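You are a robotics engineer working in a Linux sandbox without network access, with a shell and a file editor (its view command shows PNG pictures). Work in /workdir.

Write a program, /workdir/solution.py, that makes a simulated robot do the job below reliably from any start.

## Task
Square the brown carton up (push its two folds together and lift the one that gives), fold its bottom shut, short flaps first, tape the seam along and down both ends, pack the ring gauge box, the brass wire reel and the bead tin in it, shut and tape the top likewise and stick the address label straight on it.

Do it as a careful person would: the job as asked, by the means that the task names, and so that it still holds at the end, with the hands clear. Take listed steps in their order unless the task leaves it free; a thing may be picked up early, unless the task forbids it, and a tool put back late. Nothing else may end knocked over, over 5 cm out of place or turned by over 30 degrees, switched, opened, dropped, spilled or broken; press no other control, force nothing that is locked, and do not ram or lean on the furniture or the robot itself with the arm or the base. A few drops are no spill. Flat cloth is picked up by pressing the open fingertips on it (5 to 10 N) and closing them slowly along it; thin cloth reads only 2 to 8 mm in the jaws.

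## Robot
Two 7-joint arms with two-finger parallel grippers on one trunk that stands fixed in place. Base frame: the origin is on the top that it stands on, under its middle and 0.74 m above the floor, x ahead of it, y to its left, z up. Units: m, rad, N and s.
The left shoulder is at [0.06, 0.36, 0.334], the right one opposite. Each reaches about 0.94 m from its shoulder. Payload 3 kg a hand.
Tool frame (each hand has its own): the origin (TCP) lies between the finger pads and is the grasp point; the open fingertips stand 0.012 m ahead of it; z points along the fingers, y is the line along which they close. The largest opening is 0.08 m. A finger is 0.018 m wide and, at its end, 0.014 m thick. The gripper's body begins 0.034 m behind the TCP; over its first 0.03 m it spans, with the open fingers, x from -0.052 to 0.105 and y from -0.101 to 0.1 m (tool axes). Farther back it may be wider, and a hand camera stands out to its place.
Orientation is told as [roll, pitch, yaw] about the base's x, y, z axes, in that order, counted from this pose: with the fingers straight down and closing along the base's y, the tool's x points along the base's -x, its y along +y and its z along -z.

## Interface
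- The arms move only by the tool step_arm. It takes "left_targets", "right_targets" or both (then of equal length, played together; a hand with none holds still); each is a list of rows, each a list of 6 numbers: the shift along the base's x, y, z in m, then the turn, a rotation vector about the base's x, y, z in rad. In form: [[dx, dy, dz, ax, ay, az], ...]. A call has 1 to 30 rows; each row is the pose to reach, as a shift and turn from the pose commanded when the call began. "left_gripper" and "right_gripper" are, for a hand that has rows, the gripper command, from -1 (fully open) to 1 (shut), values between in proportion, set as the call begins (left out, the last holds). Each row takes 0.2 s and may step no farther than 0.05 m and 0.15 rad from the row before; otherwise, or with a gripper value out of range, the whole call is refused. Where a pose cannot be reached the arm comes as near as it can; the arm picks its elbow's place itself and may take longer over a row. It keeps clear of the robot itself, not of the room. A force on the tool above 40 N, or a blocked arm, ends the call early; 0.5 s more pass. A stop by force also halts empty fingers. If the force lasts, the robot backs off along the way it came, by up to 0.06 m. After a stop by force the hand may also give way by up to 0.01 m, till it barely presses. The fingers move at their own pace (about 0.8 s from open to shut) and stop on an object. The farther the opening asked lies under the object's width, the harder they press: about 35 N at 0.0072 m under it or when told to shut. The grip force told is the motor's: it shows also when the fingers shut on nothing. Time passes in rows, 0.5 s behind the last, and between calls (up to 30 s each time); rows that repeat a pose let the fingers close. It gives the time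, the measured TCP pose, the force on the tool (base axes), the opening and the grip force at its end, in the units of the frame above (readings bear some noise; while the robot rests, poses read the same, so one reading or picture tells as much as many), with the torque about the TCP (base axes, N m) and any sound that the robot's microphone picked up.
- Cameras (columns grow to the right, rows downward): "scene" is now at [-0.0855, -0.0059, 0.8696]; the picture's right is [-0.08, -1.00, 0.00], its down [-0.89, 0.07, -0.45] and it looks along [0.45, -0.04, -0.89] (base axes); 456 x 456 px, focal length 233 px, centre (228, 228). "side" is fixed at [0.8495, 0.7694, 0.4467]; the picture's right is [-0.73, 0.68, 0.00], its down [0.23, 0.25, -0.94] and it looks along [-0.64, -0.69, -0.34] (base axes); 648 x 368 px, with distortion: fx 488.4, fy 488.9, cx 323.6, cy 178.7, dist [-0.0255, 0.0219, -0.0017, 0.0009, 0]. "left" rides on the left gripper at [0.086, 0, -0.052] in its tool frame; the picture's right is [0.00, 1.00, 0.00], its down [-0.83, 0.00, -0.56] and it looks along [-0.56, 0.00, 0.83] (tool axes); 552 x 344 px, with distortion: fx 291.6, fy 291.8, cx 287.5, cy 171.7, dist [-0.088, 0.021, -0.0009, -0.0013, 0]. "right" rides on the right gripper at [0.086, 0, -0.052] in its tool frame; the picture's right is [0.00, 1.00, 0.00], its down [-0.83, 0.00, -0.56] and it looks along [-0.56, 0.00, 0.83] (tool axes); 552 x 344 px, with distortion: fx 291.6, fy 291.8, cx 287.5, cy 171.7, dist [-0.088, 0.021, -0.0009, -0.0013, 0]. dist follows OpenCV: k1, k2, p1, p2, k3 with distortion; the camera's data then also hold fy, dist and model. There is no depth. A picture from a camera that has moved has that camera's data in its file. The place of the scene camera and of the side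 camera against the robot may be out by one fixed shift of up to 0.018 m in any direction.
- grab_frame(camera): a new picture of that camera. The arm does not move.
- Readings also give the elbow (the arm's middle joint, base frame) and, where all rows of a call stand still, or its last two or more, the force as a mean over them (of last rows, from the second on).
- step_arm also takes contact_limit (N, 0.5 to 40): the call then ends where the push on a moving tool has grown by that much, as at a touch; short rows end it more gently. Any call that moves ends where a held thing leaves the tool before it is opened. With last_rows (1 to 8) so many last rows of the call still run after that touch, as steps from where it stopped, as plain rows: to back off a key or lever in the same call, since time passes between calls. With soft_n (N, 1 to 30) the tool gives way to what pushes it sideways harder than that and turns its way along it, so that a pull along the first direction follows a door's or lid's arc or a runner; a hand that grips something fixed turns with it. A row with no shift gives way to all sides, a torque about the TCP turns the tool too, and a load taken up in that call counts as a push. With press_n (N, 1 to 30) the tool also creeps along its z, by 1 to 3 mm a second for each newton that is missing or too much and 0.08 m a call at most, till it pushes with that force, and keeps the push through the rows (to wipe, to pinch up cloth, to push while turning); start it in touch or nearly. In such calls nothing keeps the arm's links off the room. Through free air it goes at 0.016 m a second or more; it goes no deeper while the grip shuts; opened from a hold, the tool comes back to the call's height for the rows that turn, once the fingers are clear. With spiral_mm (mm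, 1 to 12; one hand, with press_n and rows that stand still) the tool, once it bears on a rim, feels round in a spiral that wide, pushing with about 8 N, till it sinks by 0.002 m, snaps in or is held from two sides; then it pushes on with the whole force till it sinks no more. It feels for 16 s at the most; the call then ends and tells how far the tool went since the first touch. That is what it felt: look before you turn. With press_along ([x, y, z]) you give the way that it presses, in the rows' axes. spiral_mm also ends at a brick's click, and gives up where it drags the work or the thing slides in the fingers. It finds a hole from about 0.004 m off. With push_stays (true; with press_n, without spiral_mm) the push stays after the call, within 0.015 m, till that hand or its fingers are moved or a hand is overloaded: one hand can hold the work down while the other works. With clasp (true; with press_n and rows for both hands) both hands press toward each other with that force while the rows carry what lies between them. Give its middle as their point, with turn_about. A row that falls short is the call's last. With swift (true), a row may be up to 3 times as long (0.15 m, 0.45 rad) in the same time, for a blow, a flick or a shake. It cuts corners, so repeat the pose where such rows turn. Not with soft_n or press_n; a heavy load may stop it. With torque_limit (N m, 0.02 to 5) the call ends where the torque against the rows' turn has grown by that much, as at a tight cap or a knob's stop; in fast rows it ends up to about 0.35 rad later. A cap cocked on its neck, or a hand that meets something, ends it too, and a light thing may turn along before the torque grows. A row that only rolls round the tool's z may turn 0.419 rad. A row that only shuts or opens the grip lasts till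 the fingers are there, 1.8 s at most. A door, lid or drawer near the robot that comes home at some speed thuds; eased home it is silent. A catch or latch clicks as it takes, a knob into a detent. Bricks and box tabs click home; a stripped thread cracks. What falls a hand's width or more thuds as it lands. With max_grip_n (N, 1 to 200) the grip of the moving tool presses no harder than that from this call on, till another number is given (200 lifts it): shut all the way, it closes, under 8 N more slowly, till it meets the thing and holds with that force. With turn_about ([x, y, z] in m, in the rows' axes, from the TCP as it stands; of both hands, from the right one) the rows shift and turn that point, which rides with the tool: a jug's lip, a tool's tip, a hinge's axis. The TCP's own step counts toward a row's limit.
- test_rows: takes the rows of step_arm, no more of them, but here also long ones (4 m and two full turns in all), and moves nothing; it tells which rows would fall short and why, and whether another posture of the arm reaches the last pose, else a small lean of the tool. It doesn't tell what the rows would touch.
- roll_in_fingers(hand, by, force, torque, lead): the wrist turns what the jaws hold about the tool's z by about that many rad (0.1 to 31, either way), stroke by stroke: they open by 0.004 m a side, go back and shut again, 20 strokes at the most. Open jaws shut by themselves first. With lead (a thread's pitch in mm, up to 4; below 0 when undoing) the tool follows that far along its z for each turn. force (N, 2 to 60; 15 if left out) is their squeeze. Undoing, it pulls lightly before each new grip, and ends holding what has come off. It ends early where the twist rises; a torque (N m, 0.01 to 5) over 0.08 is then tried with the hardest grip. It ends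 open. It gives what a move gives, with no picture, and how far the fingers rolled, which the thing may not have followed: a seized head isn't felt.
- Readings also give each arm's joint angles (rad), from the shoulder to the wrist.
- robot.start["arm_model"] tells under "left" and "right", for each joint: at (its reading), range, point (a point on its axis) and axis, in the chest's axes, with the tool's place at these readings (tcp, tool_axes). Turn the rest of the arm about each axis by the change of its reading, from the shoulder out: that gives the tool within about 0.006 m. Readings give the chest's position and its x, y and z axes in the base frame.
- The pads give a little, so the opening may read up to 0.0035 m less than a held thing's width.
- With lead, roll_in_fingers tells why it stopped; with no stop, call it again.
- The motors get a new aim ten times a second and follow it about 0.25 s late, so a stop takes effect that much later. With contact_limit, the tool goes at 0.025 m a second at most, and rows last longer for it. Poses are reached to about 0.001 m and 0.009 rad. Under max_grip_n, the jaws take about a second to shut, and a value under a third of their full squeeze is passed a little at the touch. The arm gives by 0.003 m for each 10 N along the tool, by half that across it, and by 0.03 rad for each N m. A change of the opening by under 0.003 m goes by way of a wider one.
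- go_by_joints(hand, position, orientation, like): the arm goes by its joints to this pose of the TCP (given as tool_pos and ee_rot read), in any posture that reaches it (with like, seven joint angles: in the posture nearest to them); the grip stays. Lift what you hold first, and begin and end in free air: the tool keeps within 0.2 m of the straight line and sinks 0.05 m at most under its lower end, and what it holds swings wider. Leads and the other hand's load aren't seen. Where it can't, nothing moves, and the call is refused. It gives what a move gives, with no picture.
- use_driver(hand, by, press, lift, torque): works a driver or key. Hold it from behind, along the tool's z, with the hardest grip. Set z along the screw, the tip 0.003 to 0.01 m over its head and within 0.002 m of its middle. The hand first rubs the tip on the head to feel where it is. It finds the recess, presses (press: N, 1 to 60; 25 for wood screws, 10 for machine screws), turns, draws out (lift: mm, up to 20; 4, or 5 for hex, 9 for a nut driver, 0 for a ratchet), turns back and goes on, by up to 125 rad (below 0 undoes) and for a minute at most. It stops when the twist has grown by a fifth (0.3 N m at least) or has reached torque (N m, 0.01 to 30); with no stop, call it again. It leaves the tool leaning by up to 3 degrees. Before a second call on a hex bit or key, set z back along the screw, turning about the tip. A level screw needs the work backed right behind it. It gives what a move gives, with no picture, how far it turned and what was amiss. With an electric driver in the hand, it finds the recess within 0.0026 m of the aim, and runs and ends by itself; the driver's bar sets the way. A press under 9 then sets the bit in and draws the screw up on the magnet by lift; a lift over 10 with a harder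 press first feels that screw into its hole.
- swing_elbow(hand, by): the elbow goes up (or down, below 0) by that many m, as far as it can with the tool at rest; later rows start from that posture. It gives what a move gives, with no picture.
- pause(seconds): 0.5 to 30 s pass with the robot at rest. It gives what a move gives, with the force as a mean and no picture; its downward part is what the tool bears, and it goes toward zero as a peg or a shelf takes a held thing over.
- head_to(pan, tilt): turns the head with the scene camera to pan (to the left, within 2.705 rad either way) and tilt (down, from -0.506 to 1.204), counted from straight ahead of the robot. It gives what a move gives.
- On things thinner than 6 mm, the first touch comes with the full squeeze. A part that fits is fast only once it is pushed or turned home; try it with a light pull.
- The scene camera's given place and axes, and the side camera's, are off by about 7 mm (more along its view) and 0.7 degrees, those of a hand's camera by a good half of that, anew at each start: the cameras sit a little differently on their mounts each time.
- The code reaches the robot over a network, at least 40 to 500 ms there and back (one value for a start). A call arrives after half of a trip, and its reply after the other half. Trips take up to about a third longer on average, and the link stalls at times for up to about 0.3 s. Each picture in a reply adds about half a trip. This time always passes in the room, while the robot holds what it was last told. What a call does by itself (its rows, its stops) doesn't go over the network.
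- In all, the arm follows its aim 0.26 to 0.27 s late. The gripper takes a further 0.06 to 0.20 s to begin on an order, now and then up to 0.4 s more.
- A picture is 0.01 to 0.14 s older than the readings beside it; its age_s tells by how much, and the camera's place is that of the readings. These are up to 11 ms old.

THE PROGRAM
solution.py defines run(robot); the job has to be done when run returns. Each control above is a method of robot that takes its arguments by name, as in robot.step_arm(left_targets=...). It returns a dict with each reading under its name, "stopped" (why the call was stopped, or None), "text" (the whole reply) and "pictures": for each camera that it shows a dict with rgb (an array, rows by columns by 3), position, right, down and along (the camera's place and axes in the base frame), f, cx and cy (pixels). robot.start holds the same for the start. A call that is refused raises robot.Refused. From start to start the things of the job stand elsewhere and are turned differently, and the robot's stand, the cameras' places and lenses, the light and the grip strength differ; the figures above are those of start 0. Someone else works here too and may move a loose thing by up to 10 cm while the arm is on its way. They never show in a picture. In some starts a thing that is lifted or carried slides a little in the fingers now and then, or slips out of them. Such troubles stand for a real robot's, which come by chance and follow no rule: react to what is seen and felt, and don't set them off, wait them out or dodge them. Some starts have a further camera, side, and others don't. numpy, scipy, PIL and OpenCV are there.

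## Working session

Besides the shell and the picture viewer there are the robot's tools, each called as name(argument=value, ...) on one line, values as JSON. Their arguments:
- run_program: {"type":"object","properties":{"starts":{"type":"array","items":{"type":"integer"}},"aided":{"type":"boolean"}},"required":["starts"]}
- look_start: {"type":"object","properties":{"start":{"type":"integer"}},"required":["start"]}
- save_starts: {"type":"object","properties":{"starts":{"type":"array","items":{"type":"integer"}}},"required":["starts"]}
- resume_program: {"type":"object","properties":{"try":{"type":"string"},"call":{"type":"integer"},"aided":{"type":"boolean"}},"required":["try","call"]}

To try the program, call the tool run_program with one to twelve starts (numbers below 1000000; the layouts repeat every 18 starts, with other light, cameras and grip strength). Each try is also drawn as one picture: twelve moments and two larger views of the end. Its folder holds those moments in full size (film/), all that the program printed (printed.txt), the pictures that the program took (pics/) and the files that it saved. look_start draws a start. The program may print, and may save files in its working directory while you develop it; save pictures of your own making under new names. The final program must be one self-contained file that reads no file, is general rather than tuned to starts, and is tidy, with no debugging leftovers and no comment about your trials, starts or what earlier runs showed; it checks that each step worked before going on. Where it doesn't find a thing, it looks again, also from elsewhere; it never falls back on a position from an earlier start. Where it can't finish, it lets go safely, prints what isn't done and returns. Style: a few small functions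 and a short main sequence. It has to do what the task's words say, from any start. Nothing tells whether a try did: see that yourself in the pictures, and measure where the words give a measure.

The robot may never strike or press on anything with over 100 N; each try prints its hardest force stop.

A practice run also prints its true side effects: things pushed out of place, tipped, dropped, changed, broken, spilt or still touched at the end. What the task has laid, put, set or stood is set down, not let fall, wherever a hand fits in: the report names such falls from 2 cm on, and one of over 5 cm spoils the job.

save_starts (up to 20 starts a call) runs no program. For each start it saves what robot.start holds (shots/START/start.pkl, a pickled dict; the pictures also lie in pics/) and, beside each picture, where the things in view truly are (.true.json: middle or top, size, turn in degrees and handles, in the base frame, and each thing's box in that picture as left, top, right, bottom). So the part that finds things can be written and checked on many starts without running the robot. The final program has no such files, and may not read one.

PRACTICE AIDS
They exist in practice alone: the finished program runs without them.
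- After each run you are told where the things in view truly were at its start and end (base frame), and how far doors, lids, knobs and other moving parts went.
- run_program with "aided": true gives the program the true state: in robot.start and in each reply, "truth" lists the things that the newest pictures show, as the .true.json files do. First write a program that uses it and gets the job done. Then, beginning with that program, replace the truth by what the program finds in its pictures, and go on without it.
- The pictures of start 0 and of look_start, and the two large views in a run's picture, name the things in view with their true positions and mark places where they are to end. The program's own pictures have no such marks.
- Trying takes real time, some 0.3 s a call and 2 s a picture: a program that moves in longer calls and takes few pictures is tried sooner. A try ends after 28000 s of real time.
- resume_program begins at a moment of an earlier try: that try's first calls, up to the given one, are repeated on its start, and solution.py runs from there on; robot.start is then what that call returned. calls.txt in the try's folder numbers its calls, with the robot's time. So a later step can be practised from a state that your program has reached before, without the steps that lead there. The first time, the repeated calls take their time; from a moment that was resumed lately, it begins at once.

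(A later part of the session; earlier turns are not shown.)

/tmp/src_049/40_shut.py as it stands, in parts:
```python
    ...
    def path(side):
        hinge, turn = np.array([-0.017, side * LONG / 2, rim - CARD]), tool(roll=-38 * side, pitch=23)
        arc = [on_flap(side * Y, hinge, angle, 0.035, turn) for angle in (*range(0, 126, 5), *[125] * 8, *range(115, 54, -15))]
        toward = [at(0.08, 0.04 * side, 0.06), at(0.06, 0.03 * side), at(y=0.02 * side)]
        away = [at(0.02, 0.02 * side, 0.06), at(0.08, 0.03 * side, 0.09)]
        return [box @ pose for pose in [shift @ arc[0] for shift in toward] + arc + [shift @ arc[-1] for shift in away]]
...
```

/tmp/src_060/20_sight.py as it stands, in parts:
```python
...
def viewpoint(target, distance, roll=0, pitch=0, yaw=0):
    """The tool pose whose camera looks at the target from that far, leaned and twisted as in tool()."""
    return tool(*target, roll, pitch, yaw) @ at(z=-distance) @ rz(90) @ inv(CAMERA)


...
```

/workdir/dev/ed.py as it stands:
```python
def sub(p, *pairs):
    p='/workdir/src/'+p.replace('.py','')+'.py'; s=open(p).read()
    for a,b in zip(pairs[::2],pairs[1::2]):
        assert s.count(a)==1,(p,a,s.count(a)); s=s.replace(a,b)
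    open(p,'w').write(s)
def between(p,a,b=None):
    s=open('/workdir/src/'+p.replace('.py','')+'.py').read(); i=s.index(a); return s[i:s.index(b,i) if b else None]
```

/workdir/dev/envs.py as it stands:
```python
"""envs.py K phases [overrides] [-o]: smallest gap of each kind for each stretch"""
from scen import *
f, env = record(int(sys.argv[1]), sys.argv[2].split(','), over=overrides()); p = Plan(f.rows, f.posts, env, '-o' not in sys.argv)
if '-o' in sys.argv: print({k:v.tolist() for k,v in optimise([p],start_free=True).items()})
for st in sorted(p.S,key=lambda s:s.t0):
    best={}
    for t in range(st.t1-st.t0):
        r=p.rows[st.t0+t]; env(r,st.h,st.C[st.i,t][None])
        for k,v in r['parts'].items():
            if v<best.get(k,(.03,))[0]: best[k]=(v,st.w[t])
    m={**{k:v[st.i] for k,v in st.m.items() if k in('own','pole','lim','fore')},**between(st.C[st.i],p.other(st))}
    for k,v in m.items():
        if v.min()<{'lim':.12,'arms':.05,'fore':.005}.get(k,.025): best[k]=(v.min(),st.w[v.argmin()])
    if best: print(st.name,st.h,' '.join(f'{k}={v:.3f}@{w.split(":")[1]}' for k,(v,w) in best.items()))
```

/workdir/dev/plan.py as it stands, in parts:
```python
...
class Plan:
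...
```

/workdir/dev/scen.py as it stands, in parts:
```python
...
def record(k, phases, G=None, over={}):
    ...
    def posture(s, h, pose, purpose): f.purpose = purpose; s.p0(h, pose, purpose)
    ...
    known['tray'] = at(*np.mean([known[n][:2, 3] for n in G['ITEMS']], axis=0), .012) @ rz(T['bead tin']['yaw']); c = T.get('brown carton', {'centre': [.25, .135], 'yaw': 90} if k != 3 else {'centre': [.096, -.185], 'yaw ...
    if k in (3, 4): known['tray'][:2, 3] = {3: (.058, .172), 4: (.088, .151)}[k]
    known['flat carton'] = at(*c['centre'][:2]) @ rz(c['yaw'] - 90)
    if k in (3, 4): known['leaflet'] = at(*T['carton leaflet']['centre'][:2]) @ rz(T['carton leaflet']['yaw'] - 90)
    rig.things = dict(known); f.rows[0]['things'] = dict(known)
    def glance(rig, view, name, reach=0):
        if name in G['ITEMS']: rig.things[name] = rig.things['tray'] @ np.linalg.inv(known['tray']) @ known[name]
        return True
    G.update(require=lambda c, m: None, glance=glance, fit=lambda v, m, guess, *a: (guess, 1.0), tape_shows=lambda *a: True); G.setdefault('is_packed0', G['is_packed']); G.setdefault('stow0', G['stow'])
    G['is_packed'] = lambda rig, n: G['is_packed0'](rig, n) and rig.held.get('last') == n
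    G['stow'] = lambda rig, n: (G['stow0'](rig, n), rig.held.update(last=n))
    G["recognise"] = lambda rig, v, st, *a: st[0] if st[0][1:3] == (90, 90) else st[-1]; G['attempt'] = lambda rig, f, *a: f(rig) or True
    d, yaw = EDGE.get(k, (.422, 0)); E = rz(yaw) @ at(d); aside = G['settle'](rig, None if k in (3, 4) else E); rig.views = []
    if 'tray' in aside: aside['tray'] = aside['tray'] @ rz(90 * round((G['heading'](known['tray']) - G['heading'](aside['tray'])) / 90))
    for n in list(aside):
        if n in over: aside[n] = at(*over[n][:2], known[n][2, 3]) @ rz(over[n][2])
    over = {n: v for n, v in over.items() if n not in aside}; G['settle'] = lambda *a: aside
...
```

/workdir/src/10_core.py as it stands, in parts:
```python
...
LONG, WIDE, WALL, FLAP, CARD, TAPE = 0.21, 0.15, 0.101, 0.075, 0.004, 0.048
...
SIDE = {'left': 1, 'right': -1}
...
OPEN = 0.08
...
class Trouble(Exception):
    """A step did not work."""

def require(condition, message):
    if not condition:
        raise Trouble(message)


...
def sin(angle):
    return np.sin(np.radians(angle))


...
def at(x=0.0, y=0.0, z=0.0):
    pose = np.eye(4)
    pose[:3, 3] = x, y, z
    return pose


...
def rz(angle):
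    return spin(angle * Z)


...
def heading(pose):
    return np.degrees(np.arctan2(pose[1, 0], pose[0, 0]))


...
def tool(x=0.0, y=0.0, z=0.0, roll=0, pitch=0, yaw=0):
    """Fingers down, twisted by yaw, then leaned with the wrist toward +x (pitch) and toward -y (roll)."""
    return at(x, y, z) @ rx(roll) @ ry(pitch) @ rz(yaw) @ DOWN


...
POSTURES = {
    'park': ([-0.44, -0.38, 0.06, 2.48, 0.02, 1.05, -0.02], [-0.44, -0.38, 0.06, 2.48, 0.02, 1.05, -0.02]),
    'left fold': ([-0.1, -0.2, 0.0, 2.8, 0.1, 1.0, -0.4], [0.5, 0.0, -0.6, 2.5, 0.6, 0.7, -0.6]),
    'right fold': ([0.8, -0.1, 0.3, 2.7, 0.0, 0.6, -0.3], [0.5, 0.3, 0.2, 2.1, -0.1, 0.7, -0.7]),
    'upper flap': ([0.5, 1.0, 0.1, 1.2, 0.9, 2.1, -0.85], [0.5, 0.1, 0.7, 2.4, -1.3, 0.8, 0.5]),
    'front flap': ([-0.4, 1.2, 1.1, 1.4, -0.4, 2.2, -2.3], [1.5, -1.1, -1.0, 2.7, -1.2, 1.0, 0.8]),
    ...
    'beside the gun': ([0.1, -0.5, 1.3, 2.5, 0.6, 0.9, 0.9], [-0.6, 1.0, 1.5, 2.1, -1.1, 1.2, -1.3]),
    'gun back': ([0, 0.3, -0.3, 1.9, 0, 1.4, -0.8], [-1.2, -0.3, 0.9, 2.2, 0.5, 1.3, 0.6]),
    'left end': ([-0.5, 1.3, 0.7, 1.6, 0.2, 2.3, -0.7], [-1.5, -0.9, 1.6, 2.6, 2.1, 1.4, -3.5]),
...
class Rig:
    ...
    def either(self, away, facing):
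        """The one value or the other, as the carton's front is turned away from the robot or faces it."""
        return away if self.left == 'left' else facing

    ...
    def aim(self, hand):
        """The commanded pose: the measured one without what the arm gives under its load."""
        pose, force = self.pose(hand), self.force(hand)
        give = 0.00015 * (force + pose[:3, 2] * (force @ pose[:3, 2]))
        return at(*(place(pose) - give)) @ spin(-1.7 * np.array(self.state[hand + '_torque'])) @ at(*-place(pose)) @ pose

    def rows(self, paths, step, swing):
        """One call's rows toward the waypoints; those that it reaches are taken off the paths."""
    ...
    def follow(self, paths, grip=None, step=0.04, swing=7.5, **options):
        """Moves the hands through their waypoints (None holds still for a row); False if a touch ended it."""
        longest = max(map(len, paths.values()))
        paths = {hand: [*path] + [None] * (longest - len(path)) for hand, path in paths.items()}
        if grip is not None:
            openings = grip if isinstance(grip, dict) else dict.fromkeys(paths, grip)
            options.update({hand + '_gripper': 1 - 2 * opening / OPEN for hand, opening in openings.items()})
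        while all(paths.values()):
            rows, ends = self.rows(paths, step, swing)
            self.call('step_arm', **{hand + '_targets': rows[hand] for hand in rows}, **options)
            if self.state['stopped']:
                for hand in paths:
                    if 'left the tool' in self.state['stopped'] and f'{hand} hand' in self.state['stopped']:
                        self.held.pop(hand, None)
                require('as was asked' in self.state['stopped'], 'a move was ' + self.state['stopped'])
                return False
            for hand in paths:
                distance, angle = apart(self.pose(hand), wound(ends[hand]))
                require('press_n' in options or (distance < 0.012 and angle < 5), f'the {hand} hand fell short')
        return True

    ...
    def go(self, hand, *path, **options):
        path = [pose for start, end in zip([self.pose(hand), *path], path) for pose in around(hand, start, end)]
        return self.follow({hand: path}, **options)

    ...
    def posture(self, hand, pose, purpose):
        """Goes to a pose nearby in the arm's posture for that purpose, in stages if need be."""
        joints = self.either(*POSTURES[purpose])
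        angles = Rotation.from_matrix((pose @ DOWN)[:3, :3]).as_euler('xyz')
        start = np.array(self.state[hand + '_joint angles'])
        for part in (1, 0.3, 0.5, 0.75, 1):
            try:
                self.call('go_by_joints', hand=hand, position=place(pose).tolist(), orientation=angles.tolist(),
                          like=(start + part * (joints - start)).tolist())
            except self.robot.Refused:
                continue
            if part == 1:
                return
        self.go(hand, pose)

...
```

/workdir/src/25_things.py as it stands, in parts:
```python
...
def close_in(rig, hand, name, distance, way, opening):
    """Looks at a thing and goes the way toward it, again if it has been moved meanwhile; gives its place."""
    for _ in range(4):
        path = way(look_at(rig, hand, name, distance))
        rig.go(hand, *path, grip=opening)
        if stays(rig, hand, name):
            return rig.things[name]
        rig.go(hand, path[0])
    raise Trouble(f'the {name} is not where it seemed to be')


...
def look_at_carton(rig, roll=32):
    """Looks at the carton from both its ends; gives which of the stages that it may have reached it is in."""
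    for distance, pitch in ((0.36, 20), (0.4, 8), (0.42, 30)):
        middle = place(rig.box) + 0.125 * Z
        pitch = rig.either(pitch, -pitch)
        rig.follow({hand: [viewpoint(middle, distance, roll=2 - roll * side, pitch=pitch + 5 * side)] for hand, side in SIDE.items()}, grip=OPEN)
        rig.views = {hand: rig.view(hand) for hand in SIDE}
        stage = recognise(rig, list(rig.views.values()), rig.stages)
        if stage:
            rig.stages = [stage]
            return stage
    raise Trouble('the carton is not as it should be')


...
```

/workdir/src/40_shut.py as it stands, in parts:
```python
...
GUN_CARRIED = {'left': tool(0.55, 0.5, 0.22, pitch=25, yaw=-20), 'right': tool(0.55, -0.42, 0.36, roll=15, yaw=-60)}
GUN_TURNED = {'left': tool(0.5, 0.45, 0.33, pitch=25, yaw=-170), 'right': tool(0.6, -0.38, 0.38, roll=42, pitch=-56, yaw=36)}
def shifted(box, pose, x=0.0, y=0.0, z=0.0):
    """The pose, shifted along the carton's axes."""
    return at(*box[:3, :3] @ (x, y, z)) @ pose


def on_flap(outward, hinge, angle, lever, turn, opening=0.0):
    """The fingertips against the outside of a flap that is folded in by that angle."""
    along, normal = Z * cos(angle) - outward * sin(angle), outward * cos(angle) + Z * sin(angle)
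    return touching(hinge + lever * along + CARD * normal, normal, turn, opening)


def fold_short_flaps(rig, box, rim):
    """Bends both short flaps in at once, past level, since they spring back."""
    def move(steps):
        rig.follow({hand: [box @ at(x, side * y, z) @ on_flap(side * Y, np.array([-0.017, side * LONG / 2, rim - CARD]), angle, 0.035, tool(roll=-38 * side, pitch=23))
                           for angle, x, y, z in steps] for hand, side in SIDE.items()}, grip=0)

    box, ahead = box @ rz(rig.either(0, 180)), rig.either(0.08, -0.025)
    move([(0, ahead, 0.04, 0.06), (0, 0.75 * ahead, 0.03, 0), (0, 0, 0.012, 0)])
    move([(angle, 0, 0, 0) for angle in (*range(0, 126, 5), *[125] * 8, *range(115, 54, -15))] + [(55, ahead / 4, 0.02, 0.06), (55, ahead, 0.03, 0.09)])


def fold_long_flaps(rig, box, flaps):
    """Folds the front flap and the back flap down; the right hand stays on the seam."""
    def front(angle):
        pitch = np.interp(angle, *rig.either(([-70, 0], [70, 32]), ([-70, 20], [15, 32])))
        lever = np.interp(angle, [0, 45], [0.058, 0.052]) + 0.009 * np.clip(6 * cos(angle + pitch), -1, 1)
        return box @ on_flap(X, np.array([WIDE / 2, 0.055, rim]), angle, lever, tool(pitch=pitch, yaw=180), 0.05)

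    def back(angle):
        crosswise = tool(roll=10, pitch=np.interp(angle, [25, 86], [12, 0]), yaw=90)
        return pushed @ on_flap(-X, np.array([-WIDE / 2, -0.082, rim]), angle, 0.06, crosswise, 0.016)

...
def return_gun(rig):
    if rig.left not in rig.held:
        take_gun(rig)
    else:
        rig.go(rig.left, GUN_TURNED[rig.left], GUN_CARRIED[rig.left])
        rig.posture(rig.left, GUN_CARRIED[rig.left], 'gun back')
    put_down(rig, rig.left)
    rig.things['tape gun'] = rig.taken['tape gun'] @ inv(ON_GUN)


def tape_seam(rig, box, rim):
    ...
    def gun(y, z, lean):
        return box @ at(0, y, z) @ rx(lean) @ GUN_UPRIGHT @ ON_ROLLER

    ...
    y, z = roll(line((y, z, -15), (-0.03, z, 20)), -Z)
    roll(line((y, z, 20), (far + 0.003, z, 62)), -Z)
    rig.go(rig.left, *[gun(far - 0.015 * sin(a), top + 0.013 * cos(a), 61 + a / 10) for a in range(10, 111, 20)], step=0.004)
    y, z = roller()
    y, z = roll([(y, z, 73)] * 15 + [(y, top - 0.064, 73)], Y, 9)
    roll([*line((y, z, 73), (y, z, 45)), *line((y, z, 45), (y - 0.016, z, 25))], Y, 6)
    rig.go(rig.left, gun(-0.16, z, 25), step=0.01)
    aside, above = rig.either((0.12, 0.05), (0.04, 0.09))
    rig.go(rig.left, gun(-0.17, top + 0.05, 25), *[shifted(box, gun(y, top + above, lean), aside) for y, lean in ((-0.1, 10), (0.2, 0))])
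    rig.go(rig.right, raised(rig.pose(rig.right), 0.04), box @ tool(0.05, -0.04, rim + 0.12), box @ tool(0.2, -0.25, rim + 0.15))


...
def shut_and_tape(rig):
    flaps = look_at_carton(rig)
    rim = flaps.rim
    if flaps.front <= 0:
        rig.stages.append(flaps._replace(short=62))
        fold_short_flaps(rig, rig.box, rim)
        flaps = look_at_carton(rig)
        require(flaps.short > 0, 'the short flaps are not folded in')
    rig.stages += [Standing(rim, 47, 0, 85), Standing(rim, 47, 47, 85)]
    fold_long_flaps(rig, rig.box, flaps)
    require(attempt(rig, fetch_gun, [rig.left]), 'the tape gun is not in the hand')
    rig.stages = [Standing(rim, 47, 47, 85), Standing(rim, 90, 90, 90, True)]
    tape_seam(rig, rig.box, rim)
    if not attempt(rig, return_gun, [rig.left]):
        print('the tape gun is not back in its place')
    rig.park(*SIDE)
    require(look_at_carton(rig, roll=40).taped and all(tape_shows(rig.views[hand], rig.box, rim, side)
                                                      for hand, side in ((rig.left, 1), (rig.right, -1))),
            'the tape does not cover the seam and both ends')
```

View /tmp/m.png

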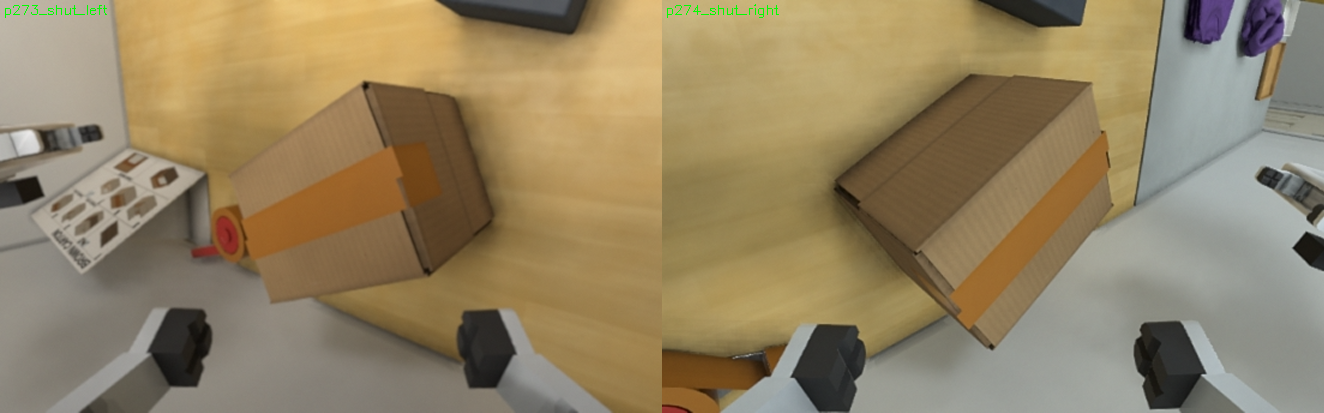

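```bash
cd /workdir/dev; python - <<'E'
from ed import *
sub('25_things', """        pitch = rig.either(pitch, -pitch)
        rig.follow({hand: [viewpoint(middle, distance, roll=2 - roll * side, pitch=pitch + 5 * side)] for hand, side in SIDE.items()}, grip=OPEN)
""", """        pitch, askew = rig.either(pitch, 6 - pitch), roll * sin(heading(rig.box) - rig.either(0, 180))
        rig.follow({hand: [viewpoint(middle, distance, roll=2 - roll * side, pitch=pitch - askew * side)] for hand, side in SIDE.items()}, grip=OPEN)
""")
print(between('40_shut','def fold_short','def fold_long'))
sub('40_shut', between('40_shut','def fold_short','def fold_long'), '''def fold_short_flaps(rig, box, rim):
    """Bends both short flaps in at once, past level, since they spring back."""
    def finger(side, angle):
        hinge = np.array([-0.017, side * LONG / 2, rim - CARD])
        return on_flap(side * Y, hinge, angle, 0.035, tool(roll=-38 * side, pitch=23))

    def move(steps):
        rig.move(*[[box @ at(x, side * y, z) @ finger(side, angle) for angle, x, y, z in steps] for side in (1, -1)], grip=0)

    ahead = rig.either(0.08, 0)
    move([(0, ahead, 0.04, 0.06), (0, 0.75 * ahead, 0.03, 0), (0, 0, 0.012, 0)])
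    move([(angle, 0, 0, 0) for angle in (*range(0, 126, 5), *[125] * 8, *range(115, 54, -15))] + [(55, ahead / 4, 0.02, 0.06), (55, ahead, 0.03, 0.09)])


''')
E
python scen.py 3 short,short2 -a; python envs.py 3 short,short2
```

```text
def fold_short_flaps(rig, box, rim):
    """Bends both short flaps in at once, past level, since they spring back."""
    def move(steps):
        rig.follow({hand: [box @ at(x, side * y, z) @ on_flap(side * Y, np.array([-0.017, side * LONG / 2, rim - CARD]), angle, 0.035, tool(roll=-38 * side, pitch=23))
                           for angle, x, y, z in steps] for hand, side in SIDE.items()}, grip=0)

    box, ahead = box @ rz(rig.either(0, 180)), rig.either(0.08, -0.025)
    move([(0, ahead, 0.04, 0.06), (0, 0.75 * ahead, 0.03, 0), (0, 0, 0.012, 0)])
    move([(angle, 0, 0, 0) for angle in (*range(0, 126, 5), *[125] * 8, *range(115, 54, -15))] + [(55, ahead / 4, 0.02, 0.06), (55, ahead, 0.03, 0.09)])



3 park L [-0.4 -0.4 0.1 2.5 0.0 1.0 -0.0] lim6=-0.149@fold_short_flaps:fold+10 sv=0.006@fold_short_flaps:fold+10 err=-0.031@fold_short_flaps:fold+10
3 park R [-0.4 -0.4 0.1 2.5 0.0 1.0 -0.0] lim7=-0.773@fold_short_flaps:fold+11
3 total 89.3
park left lim=-0.149@fold+10
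park right lim=-0.773@fold+11
```

```bash
cd /workdir/dev; python - <<'E'
from ed import *
sub('40_shut', between('40_shut','def fold_short','def fold_long'), '''def fold_short_flaps(rig, box, rim):
    """Bends both short flaps in at once, past level, since they spring back."""
    def finger(side, angle):
        turn = tool(roll=-38 * side, pitch=rig.either(23, np.interp(angle, [0, 125], [8, 21])))
        return on_flap(side * Y, np.array([-0.017, side * LONG / 2, rim - CARD]), angle, 0.035, turn)

    def move(steps):
        rig.follow({hand: [box @ at(x, side * y, z) @ finger(side, angle) for angle, x, y, z in steps] for hand, side in SIDE.items()}, grip=0)

    box, ahead = box @ rz(rig.either(0, 180)), rig.either(0.08, -0.02)
    move([(0, ahead, 0.04, 0.06), (0, 0.75 * ahead, 0.03, 0), (0, 0, 0.012, 0)])
    move([(angle, 0, 0, 0) for angle in (*range(0, 126, 5), *[125] * 8, *range(115, 54, -15))] + [(55, ahead / 4, 0.02, 0.06), (55, ahead, 0.03, 0.09)])


''')
E
python envs.py 3 short,short2; grep -n "look_at_carton\|'recognise'" scen.py | head -3; python envs.py 3 shut,lay; python - <<'E'
from scen import *
f, env = record(4, ['shut']); p = Plan(f.rows, f.posts, env, True)
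for st in p.S:
    if st.name in('taping',):
        for t in range(len(st.w)):
            if 'tape+3' in st.w[t] or 'retu' in st.w[t]: print(st.w[t], st.Q[st.i,t].round(1), f.G['unwound'](st.h,p.rows[st.t0+t]['P'][st.h]).round(2))
E
```

```text
park right wall=0.029@fold+11
park left carton=0.005@fold+11
park right wall=0.005@look+5 carton=0.005@fold+11
front flap right carton=0.023@fold+24
short flaps left carton=0.024@fold+21
taping right arms=0.049@tape+31
beside the gun left wall=0.024@hold+5 gun=0.023@tape+37 arms=0.049@tape+31
park right wall=-0.024@look+5
park left lim=0.048@lay_+16
left end right wall=0.016@lay_+27 lim=0.108@lay_+19
right end left feeder=0.020@lay_+19
tape_seam:tape+30 [-1.4  0.5  2.2  2.5 -2.   0.8  1.6] [  0.48  -0.01   0.37  17.39 -65.16   0.    41.93]
tape_seam:tape+30 [-1.3  0.4  2.2  2.5 -2.   0.8  1.5] [  0.47   0.01   0.37  15.46 -66.67   0.    45.08]
tape_seam:tape+30 [-1.3  0.3  2.3  2.4 -1.9  0.9  1.5] [  0.46   0.03   0.36  13.6  -68.23   0.    48.26]
tape_seam:tape+30 [-1.3  0.2  2.3  2.4 -1.9  0.9  1.5] [  0.45   0.05   0.35  11.83 -69.86   0.    51.49]
tape_seam:tape+30 [-1.2  0.1  2.3  2.4 -1.8  0.9  1.4] [  0.44   0.07   0.35  10.18 -71.54   0.    54.78]
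tape_seam:tape+30 [-1.2  0.1  2.3  2.3 -1.8  1.   1.4] [  0.43   0.09   0.34   8.93 -72.93   0.    57.45]
tape_seam:tape+30 [-1.2 -0.   2.3  2.3 -1.8  1.   1.4] [  0.42   0.11   0.33   7.48 -74.71   0.    60.86]
tape_seam:tape+30 [-1.2 -0.1  2.3  2.3 -1.7  1.   1.3] [  0.41   0.12   0.32   6.15 -76.53   0.    64.33]
tape_seam:tape+30 [-1.2 -0.2  2.4  2.2 -1.7  1.   1.3] [  0.4    0.14   0.31   4.96 -78.4    0.    67.89]
tape_seam:tape+31 [-1.2 -0.3  2.4  2.2 -1.6  1.   1.2] [  0.4    0.16   0.29   4.23 -79.73   0.    70.44]
tape_seam:tape+31 [-1.2 -0.4  2.4  2.1 -1.6  1.   1.2] [  0.39   0.17   0.27   3.33 -81.62   0.    74.08]
tape_seam:tape+31 [-1.2 -0.4  2.4  2.1 -1.6  1.   1.2] [  0.39   0.17   0.26   3.   -82.44   0.    75.67]
tape_seam:tape+33 [-1.2 -0.5  2.4  2.1 -1.6  1.   1.2] [  0.39   0.17   0.24   2.84 -82.85   0.    76.48]
tape_seam:tape+33 [-1.2 -0.6  2.4  2.1 -1.6  1.   1.3] [  0.39   0.17   0.21   2.84 -82.85   0.    76.48]
tape_seam:tape+33 [-1.2 -0.6  2.5  2.1 -1.5  1.   1.3] [  0.39   0.17   0.2    2.84 -82.85   0.    76.48]
tape_seam:tape+34 [-1.2 -0.5  2.4  2.1 -1.6  1.   1.4] [  0.39   0.16   0.22   3.97 -80.26   0.    71.45]
tape_seam:tape+34 [-1.2 -0.4  2.4  2.2 -1.6  0.9  1.4] [  0.4    0.15   0.23   5.37 -77.72   0.    66.59]
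tape_seam:tape+34 [-1.2 -0.3  2.4  2.2 -1.7  0.9  1.5] [  0.4    0.14   0.25   7.06 -75.26   0.    61.9 ]
tape_seam:tape+34 [-1.2 -0.3  2.3  2.3 -1.7  0.9  1.6] [  0.41   0.13   0.26   8.97 -72.88   0.    57.35]
tape_seam:tape+34 [-1.2 -0.2  2.3  2.3 -1.8  0.8  1.7] [  0.42   0.11   0.27  11.03 -70.65   0.    53.05]
tape_seam:tape+34 [-1.3 -0.1  2.3  2.3 -1.8  0.8  1.8] [  0.42   0.1    0.28  13.68 -68.15   0.    48.1 ]
tape_seam:tape+34 [-1.3 -0.   2.3  2.4 -1.9  0.7  1.9] [  0.43   0.09   0.29  16.55 -65.79   0.    43.27]
tape_seam:tape+34 [-1.3 -0.   2.3  2.4 -1.9  0.7  1.9] [  0.43   0.08   0.29  17.3  -65.22   0.    42.08]
tape_seam:tape+35 [-1.3 -0.   2.3  2.3 -1.9  0.7  1.9] [  0.42   0.1    0.29  17.3  -65.22   0.    42.08]
tape_seam:tape+37 [-1.3  0.1  2.3  2.3 -1.8  0.8  1.7] [  0.42   0.1    0.33  17.3  -65.22   0.    42.08]
tape_seam:tape+37 [-1.3  0.1  2.3  2.3 -1.8  0.8  1.6] [  0.42   0.1    0.37  17.3  -65.22   0.    42.08]
tape_seam:tape+37 [-1.3  0.2  2.3  2.3 -1.7  0.8  1.5] [  0.42   0.11   0.41  17.3  -65.22   0.    42.08]
tape_seam:tape+37 [-1.3  0.4  2.3  2.4 -1.8  0.8  1.5] [  0.42   0.08   0.42  18.93 -64.15   0.    39.65]
tape_seam:tape+37 [-1.3  0.5  2.4  2.4 -1.8  0.8  1.5] [  0.43   0.05   0.43  20.56 -63.07   0.    37.23]
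tape_seam:tape+37 [-1.4  0.6  2.4  2.5 -1.8  0.8  1.5] [  0.43   0.02   0.44  22.2  -61.99   0.    34.8 ]
tape_seam:tape+37 [-1.5  0.7  2.4  2.5 -1.8  0.8  1.5] [  0.44  -0.02   0.45  23.83 -60.91   0.    32.38]
tape_seam:tape+37 [-1.5  0.8  2.3  2.6 -1.8  0.8  1.4] [  0.45  -0.05   0.45  24.35 -60.63   0.    31.67]
tape_seam:tape+37 [-1.6  0.9  2.3  2.6 -1.9  0.7  1.4] [  0.47  -0.08   0.45  24.87 -60.36   0.    30.96]
tape_seam:tape+37 [-1.6  0.9  2.2  2.6 -1.9  0.7  1.3] [  0.48  -0.12   0.45  25.39 -60.08   0.    30.25]
tape_seam:tape+37 [-1.7  1.   2.2  2.6 -1.9  0.6  1.2] [  0.5   -0.15   0.45  25.9  -59.8    0.    29.54]
tape_seam:tape+37 [-1.7  1.   2.1  2.6 -1.9  0.5  1.1] [  0.52  -0.18   0.45  26.42 -59.53   0.    28.84]
tape_seam:tape+37 [-1.8  1.1  2.1  2.6 -1.9  0.5  1.1] [  0.53  -0.21   0.45  26.94 -59.25   0.    28.13]
tape_seam:tape+37 [-1.8  1.1  2.   2.5 -1.8  0.4  0.9] [  0.55  -0.25   0.45  27.46 -58.97   0.    27.42]
tape_seam:tape+37 [-1.8  1.1  2.   2.5 -1.7  0.4  0.8] [  0.57  -0.28   0.45  27.98 -58.7    0.    26.71]
tape_seam:tape+37 [-1.8  1.1  1.9  2.5 -1.7  0.3  0.7] [  0.58  -0.31   0.45  28.49 -58.42   0.    26.  ]
tape_seam:tape+38 [-1.8  1.1  1.9  2.5 -1.7  0.3  0.7] [  0.58  -0.31   0.45  28.49 -58.42   0.    26.  ]
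tape_seam:tape+38 [-1.8  1.1  1.9  2.5 -1.7  0.3  0.7] [  0.58  -0.31   0.45  28.49 -58.42   0.    26.  ]
tape_seam:tape+38 [-1.8  1.1  1.9  2.5 -1.7  0.3  0.7] [  0.58  -0.31   0.45  28.49 -58.42   0.    26.  ]
tape_seam:tape+38 [-1.8  1.1  1.9  2.5 -1.7  0.3  0.7] [  0.58  -0.31   0.45  28.49 -58.42   0.    26.  ]
tape_seam:tape+38 [-1.8  1.1  1.9  2.5 -1.7  0.3  0.7] [  0.58  -0.31   0.45  28.49 -58.42   0.    26.  ]
tape_seam:tape+38 [-1.8  1.1  1.9  2.5 -1.7  0.3  0.7] [  0.58  -0.31   0.45  28.49 -58.42   0.    26.  ]
tape_seam:tape+38 [-1.8  1.1  1.9  2.5 -1.7  0.3  0.7] [  0.58  -0.31   0.45  28.49 -58.42   0.    26.  ]
tape_seam:tape+38 [-1.8  1.1  1.9  2.5 -1.7  0.3  0.7] [  0.58  -0.31   0.45  28.49 -58.42   0.    26.  ]
tape_seam:tape+38 [-1.8  1.1  1.9  2.5 -1.7  0.3  0.7] [  0.58  -0.31   0.45  28.49 -58.42   0.    26.  ]
tape_seam:tape+38 [-1.8  1.1  1.9  2.5 -1.7  0.3  0.7] [  0.58  -0.31   0.45  28.49 -58.42   0.    26.  ]
tape_seam:tape+38 [-1.8  1.1  1.9  2.5 -1.7  0.3  0.7] [  0.58  -0.31   0.45  28.49 -58.42   0.    26.  ]
tape_seam:tape+38 [-1.8  1.1  1.9  2.5 -1.7  0.3  0.7] [  0.58  -0.31   0.45  28.49 -58.42   0.    26.  ]
tape_seam:tape+38 [-1.8  1.1  1.9  2.5 -1.7  0.3  0.7] [  0.58  -0.31   0.45  28.49 -58.42   0.    26.  ]
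return_gun:retu+4 [-1.8  1.1  1.8  2.5 -1.7  0.3  0.7] [  0.59  -0.34   0.43  27.97 -58.83   0.    21.64]
return_gun:retu+4 [-1.8  1.2  1.8  2.5 -1.8  0.3  0.8] [  0.59  -0.36   0.4   27.45 -59.24   0.    17.29]
return_gun:retu+4 [-1.8  1.2  1.7  2.4 -1.8  0.3  0.8] [  0.6   -0.38   0.38  26.92 -59.65   0.    12.93]
return_gun:retu+4 [-1.9  1.2  1.7  2.5 -1.5  0.4  0.8] [  0.59  -0.38   0.38  25.6  -53.02   0.     4.83]
return_gun:retu+4 [-1.9  1.2  1.8  2.5 -1.3  0.5  0.8] [  0.59  -0.39   0.38  24.27 -46.4    0.    -3.28]
return_gun:retu+4 [-1.9  1.2  1.8  2.5 -1.2  0.6  0.8] [  0.58  -0.39   0.37  22.95 -39.77   0.   -11.38]
return_gun:retu+4 [-1.9  1.1  1.9  2.4 -1.1  0.7  0.9] [  0.58  -0.4    0.37  21.62 -33.14   0.   -19.48]
return_gun:retu+4 [-1.9  1.1  1.9  2.4 -0.9  0.9  1. ] [  0.57  -0.4    0.37  20.3  -26.51   0.   -27.59]
return_gun:retu+4 [-1.9  1.1  1.9  2.3 -0.8  1.   1.1] [  0.57  -0.41   0.37  18.97 -19.88   0.   -35.69]
return_gun:retu+4 [-1.9  1.   1.9  2.3 -0.7  1.1  1.2] [  0.56  -0.41   0.36  17.65 -13.26   0.   -43.79]
return_gun:retu+4 [-1.8  0.9  1.9  2.2 -0.6  1.2  1.3] [  0.56  -0.42   0.36  16.32  -6.63   0.   -51.9 ]
return_gun:retu+4 [-1.8  0.8  1.9  2.1 -0.6  1.3  1.4] [  0.55  -0.42   0.36  15.    -0.     0.   -60.  ]
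```

```bash
cd /workdir/dev; python - <<'E'
from ed import *
sub('25_things', "rig.either(pitch, 6 - pitch), roll * sin(heading(rig.box) - rig.either(0, 180))", "rig.either(pitch, -pitch), 24 * sin(heading(rig.box) - rig.either(0, 180))")
sub('40_shut', "look_at_carton(rig, roll=40)", "look_at_carton(rig, roll=rig.either(40, 48))",
"""        rig.go(rig.left, GUN_TURNED[rig.left], GUN_CARRIED[rig.left])
        rig.posture""", """        with suppress(OutOfReach):
            rig.go(rig.left, GUN_TURNED[rig.left], GUN_CARRIED[rig.left])
        rig.posture""",
"""    rig.go(rig.left, gun(-0.17, top + 0.05, 25), *[shifted(box, gun(y, top + above, lean), aside) for y, lean in ((-0.1, 10), (0.2, 0))])
""", """    lifted, away = [shifted(box, gun(y, top + above, lean), aside) for y, lean in ((-0.1, 10), (0.2, 0))]
    rig.go(rig.left, gun(-0.17, top + 0.05, 25), lifted)
    rig.posture(rig.left, lifted, 'gun lifted')
    rig.go(rig.left, away)
""")
sub('10_core', '''def require(condition, message):
    if not condition:
        raise Trouble(message)
''', '''class OutOfReach(Trouble):
    """An arm fell short of its aim."""


def require(condition, message, kind=Trouble):
    if not condition:
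        raise kind(message)
''', "f'the {hand} hand fell short')", "f'the {hand} hand fell short', OutOfReach)",
"    'gun back': (", "    'gun lifted': (None, [-1.5, 0.6, 2.4, 2.4, -1.8, 0.8, 1.5]),\n    'gun back': (",
"""        joints = self.either(*POSTURES[purpose])
""", """        joints = self.either(*POSTURES[purpose])
        if joints is None:
            return
""")
s=open('scen.py').read().replace("require=lambda c, m: None","require=lambda *a: None"); open('scen.py','w').write(s)
E
python envs.py 3 shut,lay,shut2; python scen.py 4 shut -a
```

```text
park left carton=0.005@fold+11
park right carton=0.005@fold+11 wall=0.029@fold+11
front flap right carton=0.023@fold+24
short flaps left carton=0.024@fold+21
taping right arms=0.049@tape+31
beside the gun left wall=0.024@hold+5 gun=0.023@tape+38 arms=0.049@tape+31
park left lim=0.048@lay_+16
left end right wall=0.016@lay_+27 lim=0.108@lay_+19
right end left feeder=0.020@lay_+19
park left carton=0.005@fold+11
park right carton=0.005@fold+11 wall=0.029@fold+11
front flap right carton=0.023@fold+24 own=0.010@fold+21
short flaps left carton=0.024@fold+21
taping right leaflet=0.015@tape+19 feeder=0.016@tape+33
beside the gun left wall=0.024@tape+41 gun=0.022@tape+38
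gun lifted right lim=-1.998@retu+5
4 park L [-0.4 -0.4 0.1 2.5 0.0 1.0 -0.0]
4 park R [-0.4 -0.4 0.1 2.5 0.0 1.0 -0.0]
4 front flap R [1.5 -1.1 -1.0 2.7 -1.2 1.0 0.8] jump=3.0
4 short flaps L [-0.3 0.9 1.4 1.6 -0.8 1.4 -1.5]
4 back flap L [-0.7 0.5 1.4 2.0 -0.8 0.9 -0.0]
4 park R [-0.4 -0.4 0.0 2.5 0.0 1.0 -0.0]
4 gun out R [-2.1 0.4 2.0 2.2 -0.1 1.2 1.0] jump=2.7
4 taping R [-1.8 0.7 1.6 2.3 -2.3 -0.1 1.6] jump=2.2
4 beside the gun L [-0.6 1.0 1.6 2.1 -1.0 1.3 -1.3]
4 gun lifted R [-1.5 0.7 2.4 2.5 -1.8 0.8 1.5]
4 gun back R [-1.2 -0.3 0.9 2.2 0.5 1.3 0.6]
4 park L [-0.4 -0.4 0.0 2.5 0.0 1.0 -0.0]
4 park R [-0.4 -0.4 0.0 2.5 0.0 1.0 -0.0]
4 total 3.4
```

```bash
cd /workdir/dev; python scen.py 4 shut2 -a | grep -A1 'gun lifted'; python scen.py 4 shut,shut2 -o -a '=front flap' '=short flaps' '=back flap' '=gun out' '=taping' '=beside' | grep 'gun lifted\|gun back'; python - <<'E'
from scen import *
f, env = record(4, ['shut2']); p = Plan(f.rows, f.posts, env, False)
for st in p.S:
    if st.name=='gun lifted':
        for i in range(len(st.Q)): print(st.Q[i,0].round(1), st.Q[i,-1].round(1), st.cost[i].round(1), st.m['lim'][i].min().round(2), st.m['sv'][i].min().round(3)) if st.Q[i,0,0]<0 and i%2==0 else 0
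E
```

```text
4 gun lifted R [-1.5 0.6 2.3 2.6 -2.0 0.7 1.7] lim7=-1.998@return_gun:retu+5 sv=0.033@return_gun:retu+5
4 gun back R [-1.2 -0.3 0.9 2.2 0.5 1.3 0.6] jump=5.8
gun lifted right [-1.2, 1.0, 2.2, 2.6, -1.9, 1.1, 1.4]
gun back right [-1.2, -0.3, 0.9, 2.2, 0.5, 1.3, 0.6]
4 gun lifted R [-1.2 1.0 2.2 2.6 -1.9 1.1 1.4]
4 gun back R [-1.2 -0.3 0.9 2.2 0.5 1.3 0.6] jump=2.4
4 gun lifted R [-1.2 0.9 2.1 2.6 -2.1 1.0 1.5]
4 gun back R [-1.2 -0.3 0.9 2.2 0.5 1.3 0.6]
[-0.1 -0.3  1.1  2.6  1.  -0.5 -0.6] [ 0.5  0.6 -1.1  1.5 -2.3 -1.5  3.5] 72.9 -1.4 0.045
[-0.2 -0.4  1.2  2.7  0.9 -0.4 -0.4] [ 0.5  0.6 -1.1  1.5 -2.4 -1.5  3.5] 75.9 -1.43 0.048
[-0.2 -0.5  1.2  2.7  0.7 -0.4 -0.2] [ 0.4  0.6 -0.9  1.5 -2.5 -1.5  3.6] 80.3 -1.48 0.05
[-0.2 -0.5  1.2  2.7  0.6 -0.4 -0.1] [ 0.3  0.5 -0.8  1.5 -2.5 -1.4  3.6] 85.8 -1.54 0.05
[-0.3 -0.6  1.2  2.8  0.4 -0.4  0.1] [ 0.2  0.5 -0.6  1.5 -2.6 -1.4  3.7] 91.8 -1.61 0.051
[-0.3 -0.6  1.1  2.8  0.2 -0.4  0.3] [ 0.1  0.4 -0.4  1.5 -2.7 -1.4  3.7] 97.8 -1.67 0.052
[-0.3 -0.7  1.1  2.8  0.  -0.4  0.4] [-0.1  0.4 -0.2  1.5 -2.8 -1.3  3.8] 103.9 -1.73 0.053
[-0.4 -0.7  1.1  2.8 -0.1 -0.4  0.6] [-0.2  0.4 -0.1  1.5 -2.9 -1.3  3.9] 110.0 -1.78 0.053
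[-0.4 -0.7  1.1  2.8 -0.3 -0.4  0.7] [-0.3  0.4  0.1  1.5 -2.9 -1.3  3.9] 115.9 -1.84 0.054
[-0.4 -0.8  1.1  2.7 -0.5 -0.4  0.9] [-0.4  0.4  0.3  1.5 -3.  -1.3  4. ] 121.6 -1.89 0.057
[-0.5 -0.8  1.1  2.7 -0.7 -0.4  1.1] [-0.5  0.4  0.4  1.5 -3.  -1.3  4. ] 127.2 -1.93 0.056
[-0.5 -0.9  1.1  2.7 -0.8 -0.4  1.2] [-0.6  0.4  0.5  1.5 -3.1 -1.3  4. ] 132.1 -1.97 0.05
[-0.6 -0.9  1.1  2.7 -1.  -0.5  1.4] [-0.6  0.5  0.6  1.5 -3.1 -1.3  4.1] 136.6 -2.0 0.037
[-0.7 -1.   1.1  2.6 -1.1 -0.6  1.6] [-2.5 -0.9  1.7  1.6 -2.1 -1.7  3.3] 63.8 -1.23 0.044
[-0.8  1.7  1.9  2.7 -2.4  1.7  1.1] [-1.4  1.7  2.1  2.1 -1.2  1.9  1.8] 15.5 -0.44 0.118
[-0.9  1.6  2.   2.7 -2.4  1.6  1.2] [-1.5  1.5  2.   2.1 -1.1  1.8  1.7] 8.5 -0.27 0.127
[-0.9  1.4  2.   2.7 -2.3  1.4  1.3] [-1.6  1.3  2.   2.1 -1.   1.6  1.7] 3.6 -0.09 0.118
[-1.   1.2  2.   2.7 -2.2  1.3  1.4] [-1.7  1.2  1.9  2.1 -0.8  1.5  1.6] 0.7 0.09 0.102
[-1.1  1.1  2.   2.6 -2.1  1.2  1.5] [-1.7  1.   1.9  2.1 -0.7  1.4  1.5] 0.0 0.27 0.084
[-1.2  0.9  2.1  2.6 -2.1  1.   1.5] [-1.8  0.9  1.9  2.1 -0.6  1.3  1.4] 0.0 0.35 0.064
[-1.3  0.8  2.2  2.6 -2.   0.9  1.6] [-1.9  0.7  1.9  2.2 -0.4  1.2  1.3] 0.6 0.36 0.044
[-1.4  0.6  2.3  2.6 -2.   0.8  1.7] [-0.7  0.5  0.6  1.5 -3.1 -1.3  4.1] 135.0 -2.0 0.034
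[-1.6  0.5  2.4  2.6 -2.   0.7  1.7] [-0.7  0.5  0.6  1.5 -3.1 -1.3  4.1] 135.4 -2.0 0.031
[-1.7  0.5  2.5  2.6 -2.   0.6  1.8] [-0.7  0.5  0.6  1.5 -3.1 -1.3  4.1] 134.5 -2.0 0.043
[-0.3 -0.6  0.9  2.4 -2.4 -0.  -3.6] [ 2.1 -0.9 -1.7  1.5 -3.7 -1.4 -1.7] 94.2 -1.45 0.044
[-0.3 -0.6  1.   2.3 -2.6 -0.1 -3.4] [ 0.1 -0.2 -0.3  2.2 -6.1  1.2  0.8] 358.7 -3.19 0.041
[-0.4 -0.6  1.   2.3 -2.7 -0.1 -3.2] [ 0.  -0.2 -0.2  2.2 -6.   1.2  0.8] 343.7 -3.18 0.046
[-0.4 -0.7  1.2  2.3  2.9 -0.1 -2.3] [-0.6 -0.2  0.3  2.2  0.3  1.2  0.7] 1.6 0.0 0.06
[-0.4 -0.7  1.3  2.3  2.7 -0.1 -2.1] [-0.8 -0.2  0.5  2.2  0.4  1.2  0.7] 0.2 0.15 0.064
[-0.4 -0.7  1.3  2.4  2.6 -0.  -2. ] [-1.  -0.2  0.7  2.2  0.4  1.2  0.6] 0.0 0.31 0.071
[-0.4 -0.8  1.3  2.4  2.4 -0.  -1.8] [-1.2 -0.2  0.9  2.2  0.5  1.3  0.6] 0.0 0.43 0.077
[-0.4 -0.8  1.4  2.4  2.3  0.  -1.6] [-1.4 -0.3  1.1  2.1  0.6  1.3  0.5] 0.0 0.41 0.074
[-0.4 -0.9  1.4  2.5  2.1  0.1 -1.4] [-1.5 -0.5  1.2  2.1  0.7  1.4  0.4] 0.2 0.4 0.064
[-0.5 -1.   1.4  2.5  2.   0.2 -1.2] [-1.6 -0.6  1.2  2.1  0.8  1.5  0.3] 0.7 0.38 0.061
[-0.5 -1.1  1.4  2.5  2.   0.3 -1.1] [-1.7 -0.7  1.2  2.1  0.9  1.5  0.3] 1.5 0.36 0.067
[-0.5 -1.3  1.4  2.6  2.   0.4 -1. ] [-1.8 -0.8  1.2  2.1  1.   1.6  0.2] 3.0 0.35 0.08
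[-0.5 -1.5  1.4  2.6  2.   0.6 -0.9] [-1.9 -1.   1.2  2.1  1.   1.7  0.2] 4.7 0.24 0.095
[-0.6 -1.7  1.4  2.6  2.   0.7 -0.8] [-1.9 -1.1  1.2  2.1  1.1  1.9  0.1] 7.5 0.06 0.11
```

```bash
cd /workdir/dev; python - <<'E'
from ed import *
sub('10_core', "[-1.5, 0.6, 2.4, 2.4, -1.8, 0.8, 1.5]", "[-1.1, 1.1, 2.05, 2.6, -2.1, 1.2, 1.5]")
sub('25_things', "rig.go(hand, *path, grip=opening)", "rig.go(hand, *path, grip=opening, step=0.025)")
E
python scen.py 4 shut,shut2 | sed 's/\[.*\] //'; ls ../shots/5/pics ../shots/23/pics 2>/dev/null | head -30; ls ../runs | grep 'start5$\|start23$'; python - <<'E'
import cv2,numpy as np
ims=[cv2.imread(f'/workdir/shots/5/pics/{n}') for n in sorted(__import__('os').listdir('/workdir/shots/5/pics')) if n.endswith('png')]
print([i.shape for i in ims])
H=456; cv2.imwrite('/tmp/m.png',np.hstack([cv2.resize(i,(int(i.shape[1]*H/i.shape[0]),H)) for i in ims if i.shape[0]==456 or i.shape[1]==648]))
E
```

```text
4 front flap R jump=3.0
4 gun out R jump=2.7
4 taping R jump=2.2
4 gun lifted R lim2=0.022@return_gun:retu+5
4 gun back R jump=2.5
4 front flap R own=0.010@fold_long_flaps:fold+21 jump=3.4
4 gun out R jump=2.7
4 taping R jump=2.2
4 gun back R jump=2.3
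4 total 8.4
../shots/5/pics:
000_left.json
000_left.png
000_left.true.json
000_right.json
000_right.png
000_right.true.json
000_scene.json
000_scene.png
000_scene.true.json
000_side.json
000_side.png
000_side.true.json
040_start23
[(344, 552, 3), (344, 552, 3), (456, 456, 3), (368, 648, 3)]
```

look_start(start=5)

```text
time: 0.0
left_tool_pos: [0.3668, 0.5062, 0.2567]
left_ee_rot: [0.0, 0.0, 0.0]
left_contact_force: [1.4, -0.5, 0.4]
left_torque: [-0.01, 0.03, -0.01]
left_opening: 0.0798
left_grasp_force: 0.0
left_joint angles: [-0.506, -0.553, 0.066, 2.819, 0.045, 0.876, -0.48]
left_elbow: [-0.0242, 0.3092, 0.6489]
right_tool_pos: [0.6142, 0.0468, 0.3149]
right_ee_rot: [0.0, 0.0, 0.0]
right_contact_force: [-1.3, 0.7, -0.4]
right_torque: [0.01, 0.01, 0.02]
right_opening: 0.0801
right_grasp_force: 0.1
right_joint angles: [0.578, 0.45, 0.068, 1.489, -0.031, 1.204, 0.651]
right_elbow: [0.2318, -0.2393, 0.5841]
chest position: [0.0001, -0.0002, 0.3341]
chest axes: [[1.0, 0.0, 0.0], [0.0, 1.0, 0.0], [0.0, 0.0, 1.0]]
pictures: runs/063_start5/pics/000_scene.png, runs/063_start5/pics/000_right.png, runs/063_start5/pics/000_left.png, runs/063_start5/pics/000_side.png
```

View /tmp/m.png

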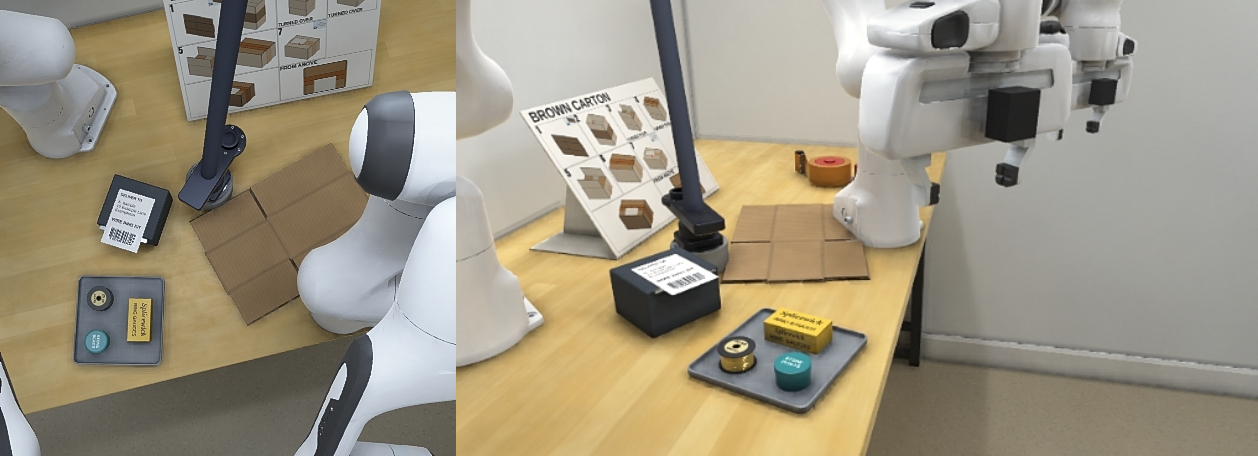

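```bash
cd /workdir; ls runs/040_start23 | head -30; python - <<'E'
import sys; sys.path.insert(0,'/workdir/dev')
from ed import *
sub('10_core', "[-1.1, 1.1, 2.05, 2.6, -2.1, 1.2, 1.5]", "[-1.2, 1.0, 2.15, 2.6, -2.0, 1.05, 1.5]")
E
cd dev;  python scen.py 4 shut,shut2 | grep lifted; cat off.py
```

```text
calls.txt
film
film.png
log.txt
mem_collect.pkl
mem_end.pkl
p002_collect_left.pkl
p003_collect_right.pkl
p004_collect_scene.pkl
p006_collect_left.pkl
p007_collect_right.pkl
p009_collect_left.pkl
p010_collect_right.pkl
pics
printed.txt
solution.py
tape.pkl
"""offline helpers on stored runs"""
import glob,pickle,re,numpy as np,cv2,os
np.set_printoptions(precision=4,suppress=True,linewidth=200)
G={}; exec(compile(''.join(open(f).read() for f in sorted(glob.glob('/workdir/src/*.py'))),'src','exec'),G)
globals().update({k:v for k,v in G.items() if k[0]!='_'})
def mem(d,ph): return pickle.load(open(f'{d}/mem_{ph}.pkl','rb'))['vars']
def pics(d,ph,cam): return sorted(glob.glob(f'{d}/p*_{ph}_{cam}.pkl'))
def load(f):
    r=pickle.load(open(f,'rb')); d=os.path.dirname(f); h=f[:-4].split('_')[-1]; v=View(r['pic'],pickle.load(open(sorted(glob.glob(d+'/mem_*.pkl'),key=os.path.getmtime)[-1],'rb'))['vars']['correction'][h])
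    v.rgb=cv2.undistort(r['pic']['rgb'],v.lens,np.array(r['pic']['dist'])); v.T={t['name']:t for t in r['truth'] or []}; v.state=r['state']; return v
def draw(v,pose,model,scale=2):
    im=cv2.resize(v.rgb,None,fx=scale,fy=scale)
    for n,w,p in model:
        u,vv=v.pixels(pose[None],p[:,:3])
        for a,b in zip(u[0],vv[0]): cv2.circle(im,(int(a*scale),int(b*scale)),1,(255,0,0) if n=='edges' else (0,0,255),-1)
    return im
def sheet(ims,cols):
    ims=ims+[0*ims[0]]*(-len(ims)%cols); cv2.imwrite('/tmp/m.png',np.vstack([np.hstack(ims[i:i+cols]) for i in range(0,len(ims),cols)])[...,::-1])
```

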